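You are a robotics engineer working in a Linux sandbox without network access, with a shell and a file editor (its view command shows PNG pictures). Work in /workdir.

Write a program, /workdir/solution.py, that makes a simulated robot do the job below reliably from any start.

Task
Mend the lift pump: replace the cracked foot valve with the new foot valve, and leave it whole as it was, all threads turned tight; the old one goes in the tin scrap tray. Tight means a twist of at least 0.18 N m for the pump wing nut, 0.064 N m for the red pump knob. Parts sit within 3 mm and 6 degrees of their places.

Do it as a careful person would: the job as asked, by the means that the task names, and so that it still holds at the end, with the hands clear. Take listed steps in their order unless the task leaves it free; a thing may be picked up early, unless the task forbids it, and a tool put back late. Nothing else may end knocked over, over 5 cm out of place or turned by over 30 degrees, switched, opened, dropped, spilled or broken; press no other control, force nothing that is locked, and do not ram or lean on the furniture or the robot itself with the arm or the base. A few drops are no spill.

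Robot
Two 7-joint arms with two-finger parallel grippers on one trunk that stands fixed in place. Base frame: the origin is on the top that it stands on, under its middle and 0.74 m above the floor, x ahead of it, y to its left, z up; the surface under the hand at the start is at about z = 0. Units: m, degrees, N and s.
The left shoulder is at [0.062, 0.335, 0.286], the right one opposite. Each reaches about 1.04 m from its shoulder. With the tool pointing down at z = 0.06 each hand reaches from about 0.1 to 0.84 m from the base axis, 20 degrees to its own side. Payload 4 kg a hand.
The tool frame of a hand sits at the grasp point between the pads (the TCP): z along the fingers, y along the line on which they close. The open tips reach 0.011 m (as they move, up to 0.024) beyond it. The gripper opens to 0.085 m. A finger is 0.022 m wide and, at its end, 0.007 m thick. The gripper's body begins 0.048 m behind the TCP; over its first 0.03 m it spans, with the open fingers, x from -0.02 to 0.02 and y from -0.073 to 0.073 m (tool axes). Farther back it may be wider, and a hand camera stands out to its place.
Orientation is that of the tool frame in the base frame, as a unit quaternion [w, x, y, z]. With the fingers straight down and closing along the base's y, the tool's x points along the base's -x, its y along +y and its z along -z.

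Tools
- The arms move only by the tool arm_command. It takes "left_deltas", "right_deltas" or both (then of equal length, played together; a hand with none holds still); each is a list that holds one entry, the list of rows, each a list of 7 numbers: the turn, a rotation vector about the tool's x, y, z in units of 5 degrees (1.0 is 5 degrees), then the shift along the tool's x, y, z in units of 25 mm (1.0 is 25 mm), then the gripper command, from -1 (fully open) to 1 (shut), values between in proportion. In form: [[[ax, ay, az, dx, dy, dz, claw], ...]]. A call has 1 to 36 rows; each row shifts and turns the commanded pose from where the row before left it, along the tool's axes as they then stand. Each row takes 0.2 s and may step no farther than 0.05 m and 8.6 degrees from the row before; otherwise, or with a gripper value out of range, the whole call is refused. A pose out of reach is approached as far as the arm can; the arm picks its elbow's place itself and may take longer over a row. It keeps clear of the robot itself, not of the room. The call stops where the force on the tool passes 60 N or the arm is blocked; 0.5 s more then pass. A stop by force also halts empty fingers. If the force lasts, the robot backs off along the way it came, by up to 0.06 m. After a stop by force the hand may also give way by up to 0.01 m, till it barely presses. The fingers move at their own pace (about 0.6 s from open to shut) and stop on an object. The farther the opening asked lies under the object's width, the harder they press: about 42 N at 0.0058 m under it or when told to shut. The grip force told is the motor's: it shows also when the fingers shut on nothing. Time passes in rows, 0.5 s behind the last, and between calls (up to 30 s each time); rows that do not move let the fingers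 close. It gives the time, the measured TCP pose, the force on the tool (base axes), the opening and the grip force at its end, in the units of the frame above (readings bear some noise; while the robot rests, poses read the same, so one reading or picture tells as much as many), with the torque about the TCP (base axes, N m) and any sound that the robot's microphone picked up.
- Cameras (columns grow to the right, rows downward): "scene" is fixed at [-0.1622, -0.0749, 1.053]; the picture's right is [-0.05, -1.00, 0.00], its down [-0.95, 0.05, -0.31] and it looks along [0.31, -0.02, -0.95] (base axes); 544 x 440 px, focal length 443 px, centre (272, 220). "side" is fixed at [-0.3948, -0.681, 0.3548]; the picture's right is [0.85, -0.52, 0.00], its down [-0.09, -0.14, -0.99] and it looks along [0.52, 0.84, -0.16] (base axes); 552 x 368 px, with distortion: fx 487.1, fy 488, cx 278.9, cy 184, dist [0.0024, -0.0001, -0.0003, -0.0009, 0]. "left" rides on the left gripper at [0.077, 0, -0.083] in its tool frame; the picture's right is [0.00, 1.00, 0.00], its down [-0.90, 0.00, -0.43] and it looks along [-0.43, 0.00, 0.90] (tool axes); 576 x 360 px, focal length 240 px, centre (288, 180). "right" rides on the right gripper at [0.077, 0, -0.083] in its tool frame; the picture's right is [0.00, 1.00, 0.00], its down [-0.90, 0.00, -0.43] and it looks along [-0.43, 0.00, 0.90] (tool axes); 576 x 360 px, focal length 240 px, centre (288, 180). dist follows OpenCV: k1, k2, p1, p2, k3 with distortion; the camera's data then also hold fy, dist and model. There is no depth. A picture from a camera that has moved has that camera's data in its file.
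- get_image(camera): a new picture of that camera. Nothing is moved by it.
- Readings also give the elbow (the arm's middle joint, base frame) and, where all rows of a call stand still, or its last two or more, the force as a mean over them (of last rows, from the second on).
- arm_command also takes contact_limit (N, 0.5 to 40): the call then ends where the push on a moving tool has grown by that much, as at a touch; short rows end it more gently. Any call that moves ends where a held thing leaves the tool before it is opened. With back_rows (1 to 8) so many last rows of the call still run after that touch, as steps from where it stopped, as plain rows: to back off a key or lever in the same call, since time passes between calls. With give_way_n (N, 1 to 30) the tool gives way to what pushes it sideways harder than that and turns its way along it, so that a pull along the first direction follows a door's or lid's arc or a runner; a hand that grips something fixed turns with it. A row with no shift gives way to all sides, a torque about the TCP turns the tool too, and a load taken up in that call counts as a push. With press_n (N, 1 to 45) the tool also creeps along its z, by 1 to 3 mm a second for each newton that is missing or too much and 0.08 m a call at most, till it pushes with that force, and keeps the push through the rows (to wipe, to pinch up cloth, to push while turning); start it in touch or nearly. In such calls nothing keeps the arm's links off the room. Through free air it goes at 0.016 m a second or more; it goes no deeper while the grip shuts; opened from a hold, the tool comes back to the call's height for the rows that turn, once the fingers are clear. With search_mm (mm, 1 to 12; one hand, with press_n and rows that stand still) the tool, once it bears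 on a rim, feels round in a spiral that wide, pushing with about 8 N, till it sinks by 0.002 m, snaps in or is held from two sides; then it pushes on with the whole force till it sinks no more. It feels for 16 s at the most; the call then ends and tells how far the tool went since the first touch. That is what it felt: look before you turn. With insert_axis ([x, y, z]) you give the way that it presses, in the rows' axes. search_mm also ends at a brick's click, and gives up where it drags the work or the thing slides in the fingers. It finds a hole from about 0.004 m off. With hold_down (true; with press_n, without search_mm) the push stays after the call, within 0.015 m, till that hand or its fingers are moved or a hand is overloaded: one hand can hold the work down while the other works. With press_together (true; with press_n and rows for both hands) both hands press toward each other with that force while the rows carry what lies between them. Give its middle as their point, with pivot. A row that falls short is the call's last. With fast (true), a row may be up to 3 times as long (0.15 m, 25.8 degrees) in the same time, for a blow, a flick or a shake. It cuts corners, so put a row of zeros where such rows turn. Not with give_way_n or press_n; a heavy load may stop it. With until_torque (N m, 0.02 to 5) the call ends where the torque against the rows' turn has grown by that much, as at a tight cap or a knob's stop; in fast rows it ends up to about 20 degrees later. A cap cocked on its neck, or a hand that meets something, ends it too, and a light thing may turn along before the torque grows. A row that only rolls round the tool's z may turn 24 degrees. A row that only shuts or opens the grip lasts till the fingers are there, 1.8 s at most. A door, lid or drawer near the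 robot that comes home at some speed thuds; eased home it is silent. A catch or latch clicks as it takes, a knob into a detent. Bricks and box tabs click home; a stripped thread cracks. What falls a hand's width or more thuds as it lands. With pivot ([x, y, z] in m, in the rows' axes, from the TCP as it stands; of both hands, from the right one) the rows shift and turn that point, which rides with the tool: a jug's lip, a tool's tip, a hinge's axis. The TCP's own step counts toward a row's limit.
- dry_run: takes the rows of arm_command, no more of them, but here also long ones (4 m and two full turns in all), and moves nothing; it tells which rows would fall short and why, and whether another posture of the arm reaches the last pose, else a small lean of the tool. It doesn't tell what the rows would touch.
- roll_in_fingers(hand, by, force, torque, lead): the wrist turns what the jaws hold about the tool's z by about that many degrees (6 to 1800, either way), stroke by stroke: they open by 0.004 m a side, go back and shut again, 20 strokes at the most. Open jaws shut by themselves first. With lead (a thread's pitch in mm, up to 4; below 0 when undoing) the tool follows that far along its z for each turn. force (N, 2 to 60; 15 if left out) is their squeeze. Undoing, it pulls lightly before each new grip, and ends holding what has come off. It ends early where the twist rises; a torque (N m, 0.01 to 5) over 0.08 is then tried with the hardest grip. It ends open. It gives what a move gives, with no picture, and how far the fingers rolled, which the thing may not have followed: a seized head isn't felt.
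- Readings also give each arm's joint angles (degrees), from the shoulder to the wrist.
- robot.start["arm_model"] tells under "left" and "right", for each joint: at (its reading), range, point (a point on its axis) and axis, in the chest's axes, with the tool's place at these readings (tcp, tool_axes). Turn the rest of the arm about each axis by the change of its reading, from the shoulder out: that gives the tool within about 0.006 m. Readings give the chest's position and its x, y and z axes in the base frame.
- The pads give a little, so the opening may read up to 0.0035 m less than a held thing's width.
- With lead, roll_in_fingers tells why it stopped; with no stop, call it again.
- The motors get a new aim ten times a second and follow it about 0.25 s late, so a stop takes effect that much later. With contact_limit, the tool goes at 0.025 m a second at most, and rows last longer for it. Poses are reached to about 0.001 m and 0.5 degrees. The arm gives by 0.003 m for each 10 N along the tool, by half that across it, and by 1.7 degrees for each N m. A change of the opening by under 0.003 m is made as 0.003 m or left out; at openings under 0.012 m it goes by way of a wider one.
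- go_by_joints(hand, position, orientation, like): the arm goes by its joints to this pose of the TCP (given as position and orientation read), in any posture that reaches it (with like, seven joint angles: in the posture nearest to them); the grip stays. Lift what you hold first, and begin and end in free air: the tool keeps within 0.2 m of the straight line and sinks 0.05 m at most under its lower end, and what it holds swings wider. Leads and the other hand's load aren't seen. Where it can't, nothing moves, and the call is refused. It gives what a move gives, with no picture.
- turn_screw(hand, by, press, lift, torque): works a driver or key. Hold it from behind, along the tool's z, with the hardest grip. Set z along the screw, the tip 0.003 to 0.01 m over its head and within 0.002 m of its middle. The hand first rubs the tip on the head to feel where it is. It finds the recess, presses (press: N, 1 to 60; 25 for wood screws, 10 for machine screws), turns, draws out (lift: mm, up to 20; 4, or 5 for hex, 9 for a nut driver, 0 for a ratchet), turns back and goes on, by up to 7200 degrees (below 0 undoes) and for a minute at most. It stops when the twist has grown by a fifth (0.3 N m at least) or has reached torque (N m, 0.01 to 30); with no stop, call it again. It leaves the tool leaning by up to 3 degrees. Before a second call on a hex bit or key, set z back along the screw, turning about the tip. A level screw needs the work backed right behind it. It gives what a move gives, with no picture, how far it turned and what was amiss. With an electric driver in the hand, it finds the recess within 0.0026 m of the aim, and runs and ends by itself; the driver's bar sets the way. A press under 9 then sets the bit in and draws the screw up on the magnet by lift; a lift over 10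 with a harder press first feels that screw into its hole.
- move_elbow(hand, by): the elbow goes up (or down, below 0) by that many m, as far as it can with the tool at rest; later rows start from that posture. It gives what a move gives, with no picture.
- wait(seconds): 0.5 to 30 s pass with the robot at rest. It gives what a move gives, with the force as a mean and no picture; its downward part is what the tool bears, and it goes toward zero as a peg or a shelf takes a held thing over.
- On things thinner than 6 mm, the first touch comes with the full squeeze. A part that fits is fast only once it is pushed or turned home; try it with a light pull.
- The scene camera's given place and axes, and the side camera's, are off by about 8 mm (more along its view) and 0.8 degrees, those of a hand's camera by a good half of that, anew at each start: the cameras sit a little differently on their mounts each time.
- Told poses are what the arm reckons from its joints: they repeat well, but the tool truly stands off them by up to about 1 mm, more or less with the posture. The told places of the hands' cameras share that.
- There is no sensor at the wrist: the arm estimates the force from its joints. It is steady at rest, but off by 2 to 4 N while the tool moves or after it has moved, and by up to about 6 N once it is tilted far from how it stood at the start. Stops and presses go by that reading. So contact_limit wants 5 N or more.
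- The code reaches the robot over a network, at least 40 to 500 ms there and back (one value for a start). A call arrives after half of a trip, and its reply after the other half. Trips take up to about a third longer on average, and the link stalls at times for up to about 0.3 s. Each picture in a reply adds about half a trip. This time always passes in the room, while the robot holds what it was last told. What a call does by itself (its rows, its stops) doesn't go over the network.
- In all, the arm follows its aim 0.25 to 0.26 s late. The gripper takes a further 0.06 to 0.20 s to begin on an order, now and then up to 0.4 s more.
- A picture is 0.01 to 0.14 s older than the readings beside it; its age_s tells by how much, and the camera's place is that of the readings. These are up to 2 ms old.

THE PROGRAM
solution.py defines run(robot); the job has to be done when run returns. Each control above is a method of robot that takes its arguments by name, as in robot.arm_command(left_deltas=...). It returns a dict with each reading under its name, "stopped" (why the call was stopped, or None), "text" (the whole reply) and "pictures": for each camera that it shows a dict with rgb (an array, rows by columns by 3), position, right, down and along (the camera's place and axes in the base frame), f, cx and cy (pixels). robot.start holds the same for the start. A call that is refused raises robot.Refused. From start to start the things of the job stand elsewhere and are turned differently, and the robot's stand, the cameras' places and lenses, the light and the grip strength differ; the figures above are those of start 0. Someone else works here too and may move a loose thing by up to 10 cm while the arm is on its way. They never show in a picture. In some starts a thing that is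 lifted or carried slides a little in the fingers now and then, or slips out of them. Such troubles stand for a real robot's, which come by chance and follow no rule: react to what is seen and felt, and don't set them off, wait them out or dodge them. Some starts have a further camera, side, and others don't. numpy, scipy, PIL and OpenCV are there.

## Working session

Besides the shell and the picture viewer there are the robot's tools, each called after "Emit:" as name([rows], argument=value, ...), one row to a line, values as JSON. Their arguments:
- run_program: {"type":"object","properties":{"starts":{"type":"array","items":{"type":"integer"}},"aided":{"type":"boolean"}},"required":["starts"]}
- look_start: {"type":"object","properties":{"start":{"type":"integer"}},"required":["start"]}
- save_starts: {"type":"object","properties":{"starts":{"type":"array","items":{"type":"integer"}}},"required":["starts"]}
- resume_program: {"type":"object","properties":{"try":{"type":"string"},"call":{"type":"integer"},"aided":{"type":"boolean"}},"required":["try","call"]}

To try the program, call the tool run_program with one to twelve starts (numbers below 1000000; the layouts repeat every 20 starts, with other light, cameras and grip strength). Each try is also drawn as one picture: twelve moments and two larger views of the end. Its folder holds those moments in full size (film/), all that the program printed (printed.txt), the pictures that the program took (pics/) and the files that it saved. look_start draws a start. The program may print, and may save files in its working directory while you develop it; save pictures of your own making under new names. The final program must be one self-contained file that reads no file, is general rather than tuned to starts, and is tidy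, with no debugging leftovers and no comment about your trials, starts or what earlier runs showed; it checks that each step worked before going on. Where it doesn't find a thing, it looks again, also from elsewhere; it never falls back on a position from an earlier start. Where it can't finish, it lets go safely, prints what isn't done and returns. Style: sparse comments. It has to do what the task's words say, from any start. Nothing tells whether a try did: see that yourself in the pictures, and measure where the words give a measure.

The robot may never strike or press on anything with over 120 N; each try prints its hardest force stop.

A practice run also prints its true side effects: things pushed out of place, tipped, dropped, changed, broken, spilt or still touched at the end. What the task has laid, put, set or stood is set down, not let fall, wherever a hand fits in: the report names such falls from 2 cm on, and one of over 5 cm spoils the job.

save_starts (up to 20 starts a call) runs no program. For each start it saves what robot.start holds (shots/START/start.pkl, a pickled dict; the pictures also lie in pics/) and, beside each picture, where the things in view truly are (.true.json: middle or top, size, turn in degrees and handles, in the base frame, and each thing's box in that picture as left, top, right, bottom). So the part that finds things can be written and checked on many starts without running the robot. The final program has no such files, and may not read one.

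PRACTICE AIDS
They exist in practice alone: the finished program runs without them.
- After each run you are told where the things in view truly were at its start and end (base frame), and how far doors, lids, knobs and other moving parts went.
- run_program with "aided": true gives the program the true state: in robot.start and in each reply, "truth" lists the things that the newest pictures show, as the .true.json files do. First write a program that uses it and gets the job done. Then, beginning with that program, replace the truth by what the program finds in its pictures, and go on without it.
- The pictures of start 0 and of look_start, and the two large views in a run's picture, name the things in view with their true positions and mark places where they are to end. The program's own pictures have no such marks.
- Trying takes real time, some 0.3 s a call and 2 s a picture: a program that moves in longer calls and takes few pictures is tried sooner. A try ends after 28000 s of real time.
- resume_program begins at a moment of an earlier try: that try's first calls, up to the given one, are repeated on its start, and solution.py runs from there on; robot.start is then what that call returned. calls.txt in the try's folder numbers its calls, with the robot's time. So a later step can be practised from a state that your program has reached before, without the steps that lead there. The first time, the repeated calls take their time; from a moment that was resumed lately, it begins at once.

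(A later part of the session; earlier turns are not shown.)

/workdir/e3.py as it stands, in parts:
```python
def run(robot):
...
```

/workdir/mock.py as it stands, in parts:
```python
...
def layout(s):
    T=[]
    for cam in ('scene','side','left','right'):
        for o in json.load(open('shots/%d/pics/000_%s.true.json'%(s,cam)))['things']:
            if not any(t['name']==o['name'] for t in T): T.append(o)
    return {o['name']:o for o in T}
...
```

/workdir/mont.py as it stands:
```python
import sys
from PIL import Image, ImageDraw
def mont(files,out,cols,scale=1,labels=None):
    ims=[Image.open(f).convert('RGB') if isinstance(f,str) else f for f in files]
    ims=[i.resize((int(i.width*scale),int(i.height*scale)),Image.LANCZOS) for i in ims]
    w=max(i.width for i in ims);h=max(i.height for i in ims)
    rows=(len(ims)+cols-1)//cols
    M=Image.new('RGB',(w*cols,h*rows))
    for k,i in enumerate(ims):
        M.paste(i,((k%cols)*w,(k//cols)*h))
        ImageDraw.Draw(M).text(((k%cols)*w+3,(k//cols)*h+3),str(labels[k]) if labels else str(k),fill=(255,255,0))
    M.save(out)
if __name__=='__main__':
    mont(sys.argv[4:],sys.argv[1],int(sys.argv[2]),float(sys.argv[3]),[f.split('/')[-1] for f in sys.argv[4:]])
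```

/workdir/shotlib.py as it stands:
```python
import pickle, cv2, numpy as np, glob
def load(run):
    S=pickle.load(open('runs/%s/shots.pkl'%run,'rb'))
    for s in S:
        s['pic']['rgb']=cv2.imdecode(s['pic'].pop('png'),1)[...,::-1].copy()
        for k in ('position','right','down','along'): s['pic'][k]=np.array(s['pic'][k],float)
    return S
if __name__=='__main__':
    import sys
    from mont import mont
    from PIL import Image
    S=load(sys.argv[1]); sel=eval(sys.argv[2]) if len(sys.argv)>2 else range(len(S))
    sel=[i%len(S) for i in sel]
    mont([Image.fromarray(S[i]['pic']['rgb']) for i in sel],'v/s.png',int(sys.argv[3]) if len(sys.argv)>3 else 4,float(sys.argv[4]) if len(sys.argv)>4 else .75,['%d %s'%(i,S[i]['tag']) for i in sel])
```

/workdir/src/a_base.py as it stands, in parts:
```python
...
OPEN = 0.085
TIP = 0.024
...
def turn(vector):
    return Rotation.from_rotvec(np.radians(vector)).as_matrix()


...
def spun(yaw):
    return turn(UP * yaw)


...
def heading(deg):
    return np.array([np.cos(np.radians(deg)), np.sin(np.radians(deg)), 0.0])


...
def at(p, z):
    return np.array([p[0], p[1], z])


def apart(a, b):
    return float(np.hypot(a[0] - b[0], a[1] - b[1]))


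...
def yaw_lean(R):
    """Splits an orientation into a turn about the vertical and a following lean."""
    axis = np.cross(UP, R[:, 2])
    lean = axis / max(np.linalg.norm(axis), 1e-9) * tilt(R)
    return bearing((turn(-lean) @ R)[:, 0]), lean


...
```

View /workdir/v/a.png

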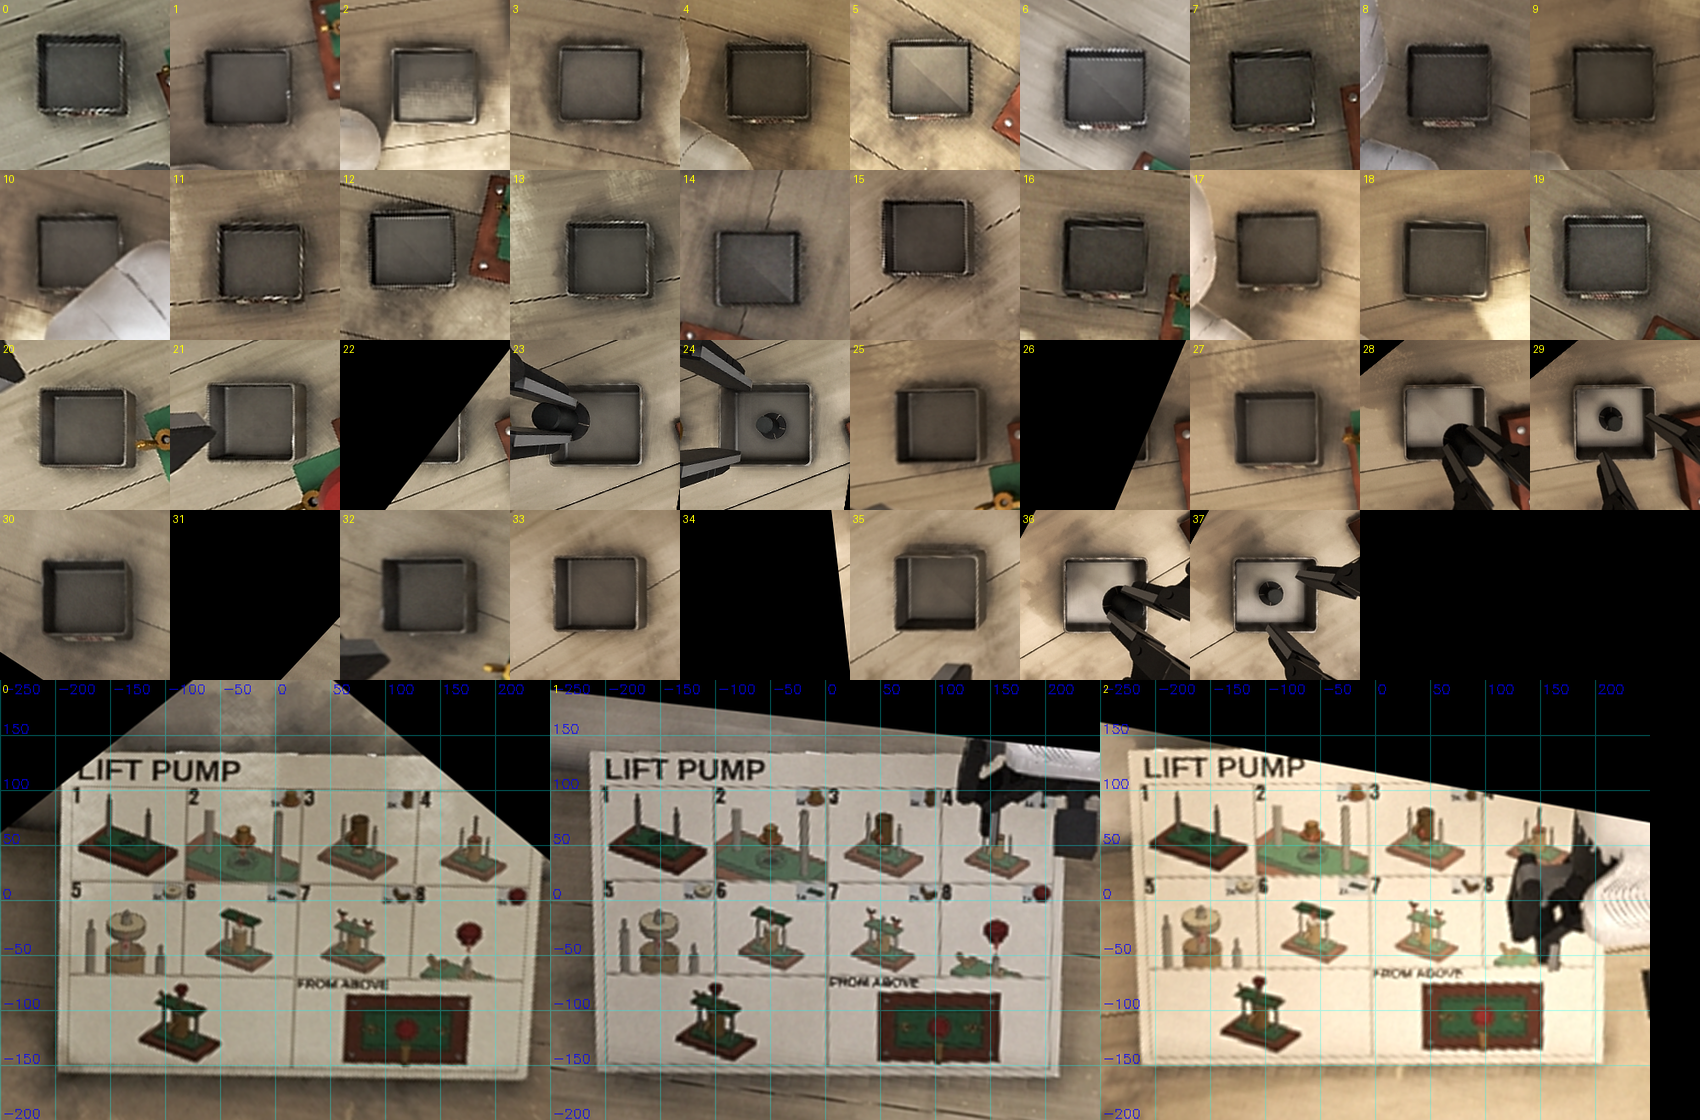

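```bash
cd /workdir; mkdir -p old && cp -r src old/src_aided && cp mock.py old/mock_aided.py; cat > src/b_parts.py <<'E'


# Sizes of the pump; its frame has x along the studs and the spout towards -y.
STUD, STUD_TOP, SEAT_Z, COVER_Z, PISTON_Z = 0.056, 0.150, 0.030, 0.142, 0.052
PITCH, THREAD_TURNS = 0.001, 6
TRAY_FLOOR = 0.004
GREEN, RED, BRASS, BLACK, PLAIN = range(5)


def box(length, width, low, high, x=0.0, y=0.0):
    return np.array([(x + a * length / 2, y + b * width / 2, z) for a in (-1, 1) for b in (-1, 1) for z in (low, high)])


def turned(*rings, x=0.0):
    return np.array([radius * heading(a) + (x, 0, z) for radius, z in rings for a in range(0, 360, 18)])


def tube(radius, *ends):
    ball = np.vstack([turned((radius, 0)), turned((radius, 0))[:, [0, 2, 1]], turned((radius, 0))[:, [2, 0, 1]]])
    return np.vstack([ball[::2] + end for end in ends])


class Thing:
    """Convex, coloured shapes in a frame whose origin is the middle of the thing's foot."""

    def __init__(self, name, shapes, key=GREEN):
        self.name, self.shapes, self.key = name, shapes, key
        self.points = np.vstack([points for points, _ in shapes])
        self.p, self.R = None, np.eye(3)

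    @property
    def yaw(self):
        return yaw_lean(self.R)[0]

    def placed(self, pose=None):
        p, R = pose or (self.p, self.R)
        return [(p + points @ R.T, colour) for points, colour in self.shapes]


def stand():
    studs = [(turned((radius, low), (radius, high), x=x), PLAIN) for x in (STUD, -STUD)
             for radius, low, high in ((0.006, SEAT_Z, 0.132), (0.003, 0.132, STUD_TOP))]
    return Thing('pump', [(box(0.19, 0.115, 0, 0.018), RED), (box(0.14, 0.07, 0.018, SEAT_Z), GREEN), *studs])


def nut_shapes():
    wing = np.array([(r, y, z) for r, z in ((7.5, 3.2), (17, 8.6), (19, 16), (17.8, 21.5), (10.3, 21.5), (7.5, 10.7)) for y in (-2, 2)]) / 1000
    return [(turned((0.0077, 0), (0.0077, 0.011)), BRASS), (wing, BRASS), (wing * (-1, 1, 1), BRASS)]


def valve_shapes(colour):
    return [(turned((0.016, 0), (0.016, 0.0045)), colour), (turned((0.009, 0.0045), (0.009, 0.022)), colour)]


def barrel_shapes():
    return [(turned((0.025, 0), (0.025, 0.09)), BRASS), (tube(0.007, (0, -0.025, 0.062), (0, -0.05, 0.062)), BRASS),
            (tube(0.007, (0, -0.05, 0.062), (0, -0.057, 0.046)), BRASS)]


def plunger_shapes():
    return [(turned((0.0195, 0), (0.0195, 0.039)), PLAIN), (box(0.138, 0.054, 0.039, 0.049), GREEN),
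            (turned((0.013, 0.049), (0.013, 0.059)), BRASS), (turned((0.005, 0.059), (0.005, 0.127)), PLAIN),
            (turned((0.012, 0.127), (0.019, 0.141), (0.019, 0.153), (0.013, 0.158)), RED)]


def leaflet():
    def patch(left, right, low, high, lift=0.0):
        return np.array([(u, 0.589 * v, 0.1325 + 0.808 * v + lift) for u in (left, right) for v in (low, high)])
    pictures = [(patch(0.047, 0.157, -0.147, -0.083), RED), (patch(0.062, 0.142, -0.135, -0.095, 1e-4), GREEN),
                (patch(-0.135, -0.075, -0.144, -0.133), RED), (patch(-0.122, -0.085, -0.133, -0.122), GREEN),
                (patch(-0.1, -0.005, 0.02, 0.048), GREEN), (patch(-0.18, -0.125, 0.038, 0.06), GREEN),
                (patch(0.12, 0.165, -0.066, -0.056), GREEN), (patch(0.145, 0.165, -0.038, -0.018), RED)]
    sheet = [(np.vstack([patch(-0.21, 0.21, v, v + 0.082), patch(-0.21, 0.21, v, v + 0.082) * (1, 1, 0)]), PLAIN) for v in np.arange(4) * 0.082 - 0.164]
    return Thing('leaflet', sheet + pictures)
E
cat > src/c_eyes.py <<'E'


def ramp(x, low, high):
    return np.clip((x - low) / (high - low), 0, 1)


def fingers(gap):
    """The gripper's outline in the tool frame."""
    tip = TIP - 0.013 * (gap / OPEN) ** 2.5
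    shapes = [box(0.05, 0.15, -0.075, -0.055)]
    for s in (1, -1):
        shapes += [box(0.022, 0.008, tip - 0.038, tip, y=s * (gap / 2 + 0.004)),
                   np.vstack([box(0.016, 0.004, tip - 0.004, tip - 0.004, y=s * (gap / 2 + 0.008)), box(0.016, 0.016, tip - 0.045, tip - 0.03, y=s * (gap / 2 + 0.009))]),
                   np.vstack([box(0.039, 0.024, tip - 0.05, tip - 0.036, y=s * (gap / 2 + 0.01)), box(0.039, 0.06, -0.06, -0.06, y=s * 0.04)])]
    return shapes


class View:
    """A picture, split into how green, red, brassy and black each pixel is beside the table."""

    def __init__(self, picture, mount, arm=None):
        rgb = picture['rgb']
        lens = np.array([[picture['f'], 0, picture['cx']], [0, picture.get('fy', picture['f']), picture['cy']], [0, 0, 1]], float)
        if picture.get('dist') is not None:
            rgb = cv2.undistort(rgb, lens, np.array(picture['dist'], float))
        self.focal, self.middle, self.size = lens.diagonal()[:2], lens[:2, 2], np.array(rgb.shape[1::-1])
        self.told = np.array(picture['position'], float), np.array([picture[k] for k in ('right', 'down', 'along')], float).T
        self.mount = mount
        self.cover = [arm.p + points @ arm.R.T for points in fingers(arm.gap)] if arm else []
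        rgb = cv2.GaussianBlur(rgb.astype(np.float32), (0, 0), 0.6)
        log = np.log(rgb + 12)
        red, yellow, self.light = log[..., 0] - log[..., 1], log[..., 1] - log[..., 2], log[..., 1]
        table = (rgb[..., 1] > 70) & (rgb.max(2) < 240) & (np.abs(red - 0.07) < 0.17) & (np.abs(yellow - 0.22) < 0.22)
        if table.any():
            red, yellow, self.light = (c - np.median(c[table]) for c in (red, yellow, self.light))
        strong, brassy = np.hypot(red, yellow), ramp(np.degrees(np.arctan2(yellow, red)), 28, 42)
        green = ramp(-red, 0.16, 0.36)
        self.colours = np.dstack([green, ramp(red, 0.12, 0.4) * (1 - brassy), ramp(strong, 0.1, 0.4) * ramp(yellow, 0.08, 0.25) * brassy * (1 - green),
                                  ramp(-self.light, 0.6, 1.0) * (1 - ramp(strong, 0.3, 0.45))]).astype(np.float32)

    def frame(self, mount=None):
        mount = self.mount if mount is None else mount
        eye, axes = self.told
        return eye + axes @ mount[:3], axes @ turn(mount[3:])

    def project(self, points, frame=None):
        eye, axes = frame or self.frame()
        q = (points - eye) @ axes
        return self.middle + self.focal * q[..., :2] / np.maximum(q[..., 2:], 0.005)

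    def ground(self, pixel, z):
        eye, axes = self.frame()
        ray = axes @ np.append((pixel - self.middle) / self.focal, 1)
        return eye + ray * (z - eye[2]) / min(ray[2], -0.05)


class Window:
    """A piece of a view in which shapes are drawn and compared with the picture."""
    FINE = 3
    INK = [tuple(255 * row) for row in np.eye(5)[:, :4]]

    def __init__(self, view, points, margin, pixels):
        px = view.project(points)
        self.view, self.low = view, np.clip(np.floor(px.min(0) - margin), 0, view.size - 4).astype(int)
        high = np.clip(np.ceil(px.max(0) + margin), self.low + 4, view.size).astype(int)
        self.size = np.maximum(np.round((high - self.low) * min(1, pixels / (high - self.low).max())), 2).astype(int)
        self.scale = self.size / (high - self.low)
        self.seen = cv2.resize(view.colours[self.low[1]:high[1], self.low[0]:high[0]], tuple(self.size), interpolation=cv2.INTER_AREA)
        self.weight = 1 - cv2.dilate(self.draw([(points, 0) for points in view.cover])[..., 0], np.ones((3, 3)))[..., None]

    def draw(self, shapes, frame=None):
        frame = frame or self.view.frame()
        canvas = np.zeros((*self.size[::-1] * self.FINE, 4), np.uint8)
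        for points, colour in shapes:
            px = (self.view.project(points, frame) - self.low) * self.scale * self.FINE - 0.5
            cv2.fillConvexPoly(canvas, cv2.convexHull(np.round(np.clip(px, -3e4, 3e4) * 8).astype(np.int32)), self.INK[colour], cv2.LINE_8, 3)
        return cv2.resize(canvas, tuple(self.size), interpolation=cv2.INTER_AREA).astype(np.float32) / 255
E
cat > vis.py <<'E'
import numpy as np, cv2, pickle
from PIL import Image
from mont import mont
import shotlib
exec(''.join(open('src/%s.py'%n).read() for n in ('a_base','b_parts','c_eyes')))
class FakeArm:
    def __init__(s,sh): s.p,s.R,s.gap=sh['p'],sh['R'],sh['gap']
def view_of(sh,mount=None): 
    v=View(sh['pic'],np.zeros(6) if mount is None else mount,FakeArm(sh) if sh['p'] is not None else None); v.rgb=sh['pic']['rgb']; return v
def overlay(v,shapes,crop=None,k=2,cover=True):
    im=cv2.resize(v.rgb,None,fx=k,fy=k,interpolation=cv2.INTER_CUBIC)
    for pts,c in list(shapes)+([(p,5) for p in v.cover] if cover else []):
        h=cv2.convexHull(np.round(np.clip(v.project(pts)*k-.5,-3e4,3e4)*8).astype(np.int32))
        cv2.polylines(im,[h],True,[(255,255,0),(0,255,255),(0,0,255),(255,0,255),(255,255,255),(255,0,0)][c],1,cv2.LINE_AA,3)
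    if crop is not None: x,y,w,h=[int(c*k) for c in crop]; im=im[max(y,0):y+h,max(x,0):x+w]
    return Image.fromarray(im)
def true_things(sh):
    out=[]
    T={}
    for o in sh['truth']:
        if 'centre' not in o: continue
        n=o['name']; p=at(o['centre'],o['foot_top_z'][0]); R=spun(o['yaw']); t=None
        if 'nut' in n: t=Thing(n,nut_shapes(),BRASS)
        if 'valve' in n: t=Thing(n,valve_shapes(BRASS if 'new' in n else BLACK),BRASS if 'new' in n else BLACK)
        if 'barrel' in n: t=Thing(n,barrel_shapes(),BRASS); p=p+0.0195*heading(o['yaw']+90)
        if 'knob' in n: t=Thing('top',plunger_shapes()); p=at(p,o['foot_top_z'][1]-.158)
        if 'leaflet' in n: t=leaflet(); p=at(p,0)
        if t and (o['tilt']<8 or 'leaf' in n): t.p,t.R=p,R; out.append(t)
    return out
E
cat > t2.py <<'E'
from vis import *
from mock import layout
S=shotlib.load('022_start8'); L=layout(8); P=stand(); P.p=at(L['pump cover']['centre'],0); P.R=spun(-90)
ims=[]
for i in (2,6,14,15,17,18):
    v=view_of(S[i]); ims.append(overlay(v,P.placed()+[s for t in true_things(S[i]) for s in t.placed()],k=1.5,crop=(100,0,376,360)))
mont(ims,'v/a.png',3,1)
E
cp old/mock_aided.py mock.py; python3 t2.py
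```

```text
(no output)
```

View /workdir/v/a.png

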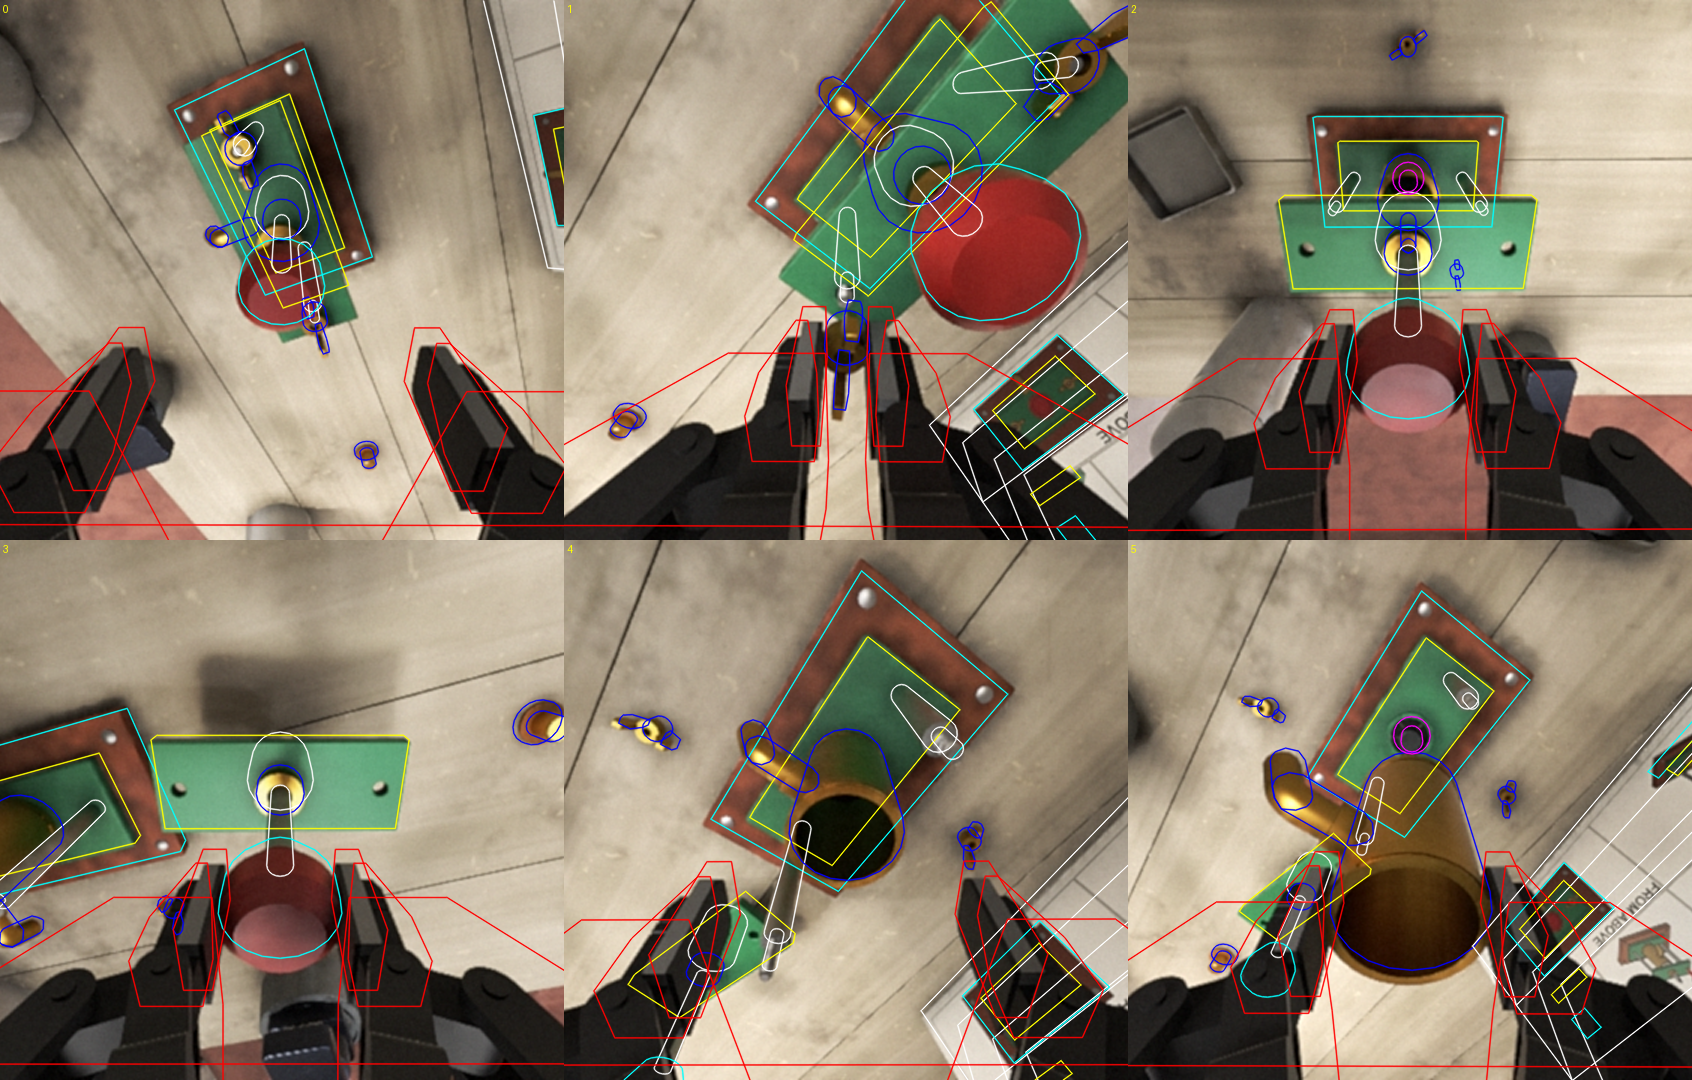

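```bash
cd /workdir; cat > dims.py <<'E'
from vis import *
from mock import layout
import time
D0=dict(bl=.19,bw=.115,bl2=.19,bw2=.115,bh=.018,pl=.14,pw=.07,cl=.138,cw=.054,boss=.013,k1=.012,k2=.019,k3=.013,kz1=.127,kz2=.141,kz3=.153,br=.025,sr=.007,sz=.062,sy=.05,ey=.057,ez=.046,hub=.0077,wt=.002,fl=.016,st=.009,ft=0.)
names=list(D0)
def shapes(d,kind,slide=0):
    if kind=='pump':
        studs=[(turned((r,lo),(r,hi),x=x),PLAIN) for x in(STUD,-STUD) for r,lo,hi in((.006,SEAT_Z,.132),(.003,.132,STUD_TOP))]
        return [(np.vstack([box(d['bl'],d['bw'],0,d['bh']-.004),box(d['bl2'],d['bw2'],d['bh'],d['bh'])]),RED),(box(d['pl'],d['pw'],.018,.03),GREEN)]+studs
    if kind=='nut':
        wing=np.array([(r,y,z) for r,z in((7.5,3.2),(17,8.6),(19,16),(17.8,21.5),(10.3,21.5),(7.5,10.7)) for y in(-d['wt']*1e3,d['wt']*1e3)])/1000
        return [(turned((d['hub'],0),(d['hub'],.011)),BRASS),(wing,BRASS),(wing*(-1,1,1),BRASS)]
    if kind in('new','old'):
        c=BRASS if kind=='new' else BLACK
        return [(turned((d['fl'],0),(d['fl'],.0045)),c),(turned((d['st'],.0045),(d['st'],.022)),c)]
    if kind=='barrel': return [(turned((d['br'],0),(d['br'],.09)),BRASS),(tube(d['sr'],(0,-.025,d['sz']),(0,-d['sy'],d['sz'])),BRASS),(tube(d['sr'],(0,-d['sy'],d['sz']),(0,-d['ey'],d['ez'])),BRASS)]
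    if kind=='top': return [(turned((.0195,0),(.0195,.039)),PLAIN),(box(d['cl'],d['cw'],.039+slide,.049+slide),GREEN),(turned((d['boss'],.049+slide),(d['boss'],.059+slide)),BRASS),(turned((.005,.059+slide),(.005,.127)),PLAIN),(turned((d['k1'],d['kz1']),(d['k2'],d['kz2']),(d['k2'],d['kz3']),(d['k3'],.158)),RED)]
data=[]; cams={}
for run in('022_start0','022_start7','022_start8','022_start15'):
    S=shotlib.load(run); L=layout(int(run.split('start')[1])); c=at(L['pump cover']['centre'],0); y=L['pump cover']['yaw']; known={}
    for i,sh in enumerate(S):
        if sh['p'] is None or sh['tag'] in('rest','failed'): continue
        if not(sh['tag']=='calibrate' or sh['tag'].split()[0] in('hover','left') or sh['tag'] in('lifted barrel','lifted top')): continue
        items=[('pump',c,spun(y),0)]; cov=[o for o in sh['truth'] if o['name']=='pump cover']
        for t in true_things(sh):
            k={'pump wing nut':'nut','new foot valve':'new','cracked foot valve':'old','pump barrel':'barrel','top':'top'}.get(t.name)
            if k: items.append((k,t.p,t.R,(cov[0]['foot_top_z'][0]-t.p[2]-.039) if k=='top' and cov else 0))
        v=view_of(sh); ci=cams.setdefault((run,sh['side']),len(cams))
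        pts=np.vstack([p+q@R.T for k,p,R,s in items for q,_ in shapes(D0,k,s) if apart(p,sh['p'])<.06])
        if i%2 and sh['tag']!='calibrate': continue
        data.append((ci,v,Window(v,pts,15,260),items,sh['tag']))
print(len(data),len(cams))
def res(item,d,m,blur):
    ci,v,w,items,_=item
    sh=sorted([(p+q@R.T,c) for k,p,R,s in items for q,c in shapes(d,k,s)],key=lambda s:s[0][:,2].max())
    return cv2.GaussianBlur(((w.draw(sh,v.frame(m))-w.seen)*w.weight)[...,:3],(0,0),blur)[::2,::2].ravel()*2
x=np.array([D0[n] for n in names]); M=np.zeros((len(cams),6)); nd=len(x)
ms=np.array([.0005,.0005,.001,.15,.15,.3])
for it,blur in enumerate((5,4,3,2,2,1.3,1.3,1.3)):
    t=time.time(); n=nd+M.size; H=np.zeros((n,n)); g=np.zeros(n); cost=0
    for item in data:
        ci=item[0]; d=dict(zip(names,x)); r=res(item,d,M[ci],blur); cost+=r@r; cols=[]; idx=[]
        for j in range(6):
            e=np.eye(6)[j]*ms[j]*blur/1.5; cols.append((res(item,d,M[ci]+e,blur)-res(item,d,M[ci]-e,blur))/(2*e[j])); idx.append(nd+6*ci+j)
        if it>2:
          for j,nm in enumerate(names):
            cols.append((res(item,{**d,nm:d[nm]+.0006},M[ci],blur)-res(item,{**d,nm:d[nm]-.0006},M[ci],blur))/.0012); idx.append(j)
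        J=np.array(cols,float); H[np.ix_(idx,idx)]+=J@J.T; g[idx]+=J@r
    pr=np.r_[np.full(nd,.001),np.tile([.004,.004,.008,.5,.5,.5],len(cams))]; cur=np.r_[x-[D0[n] for n in names],M.ravel()]
    dx=np.linalg.solve(H+np.diag(pr**-2.),-g-cur/pr**2); x+=dx[:nd]; M+=dx[nd:].reshape(-1,6); print(it,round(cost),round(time.time()-t))
print({n:round(v*1000,1) for n,v in zip(names,x)}); print(cams); print(np.round(M*[1e3,1e3,1e3,1,1,1],2))
pickle.dump((dict(zip(names,x)),cams,M),open('dims.pkl','wb'))
ims=[]
for k in (0,3,5,6,8,9,22,24,26):
    ci,v,w,items,tag=data[k]; v.mount=M[ci]; d=dict(zip(names,x))
    ims.append(overlay(v,[(p+q@R.T,c) for k,p,R,s in items for q,c in shapes(d,k,s)],k=1.8,crop=(130,40,316,260)))
mont(ims,'v/a.png',3,1)
E
timeout 570 python3 dims.py
```

```text
61 5
0 46706 6
1 31251 6
2 33848 6
3 44774 29
4 36015 28
5 44864 28
6 44734 28
7 44690 29
{'bl': np.float64(196.6), 'bw': np.float64(117.0), 'bl2': np.float64(197.5), 'bw2': np.float64(118.3), 'bh': np.float64(14.6), 'pl': np.float64(142.8), 'pw': np.float64(71.1), 'cl': np.float64(135.1), 'cw': np.float64(51.5), 'boss': np.float64(12.5), 'k1': np.float64(12.0), 'k2': np.float64(19.0), 'k3': np.float64(13.0), 'kz1': np.float64(126.6), 'kz2': np.float64(139.7), 'kz3': np.float64(150.5), 'br': np.float64(24.3), 'sr': np.float64(7.2), 'sz': np.float64(57.7), 'sy': np.float64(48.4), 'ey': np.float64(55.8), 'ez': np.float64(43.0), 'hub': np.float64(7.5), 'wt': np.float64(1.2), 'fl': np.float64(14.8), 'st': np.float64(5.0), 'ft': np.float64(0.0)}
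{('022_start0', 'left'): 0, ('022_start7', 'left'): 1, ('022_start8', 'right'): 2, ('022_start15', 'right'): 3, ('022_start15', 'left'): 4}
[[ 0.07 -1.73 18.54 -0.18  0.06 -0.04]
 [-1.23  0.58 -0.5  -0.14  0.02  0.37]
 [ 0.98 -4.27  6.56 -0.49 -0.07  0.34]
 [ 1.34 -1.7   1.89 -0.27 -0.28 -0.08]
 [ 5.59 -5.58  5.22 -0.35 -0.18 -0.41]]
```

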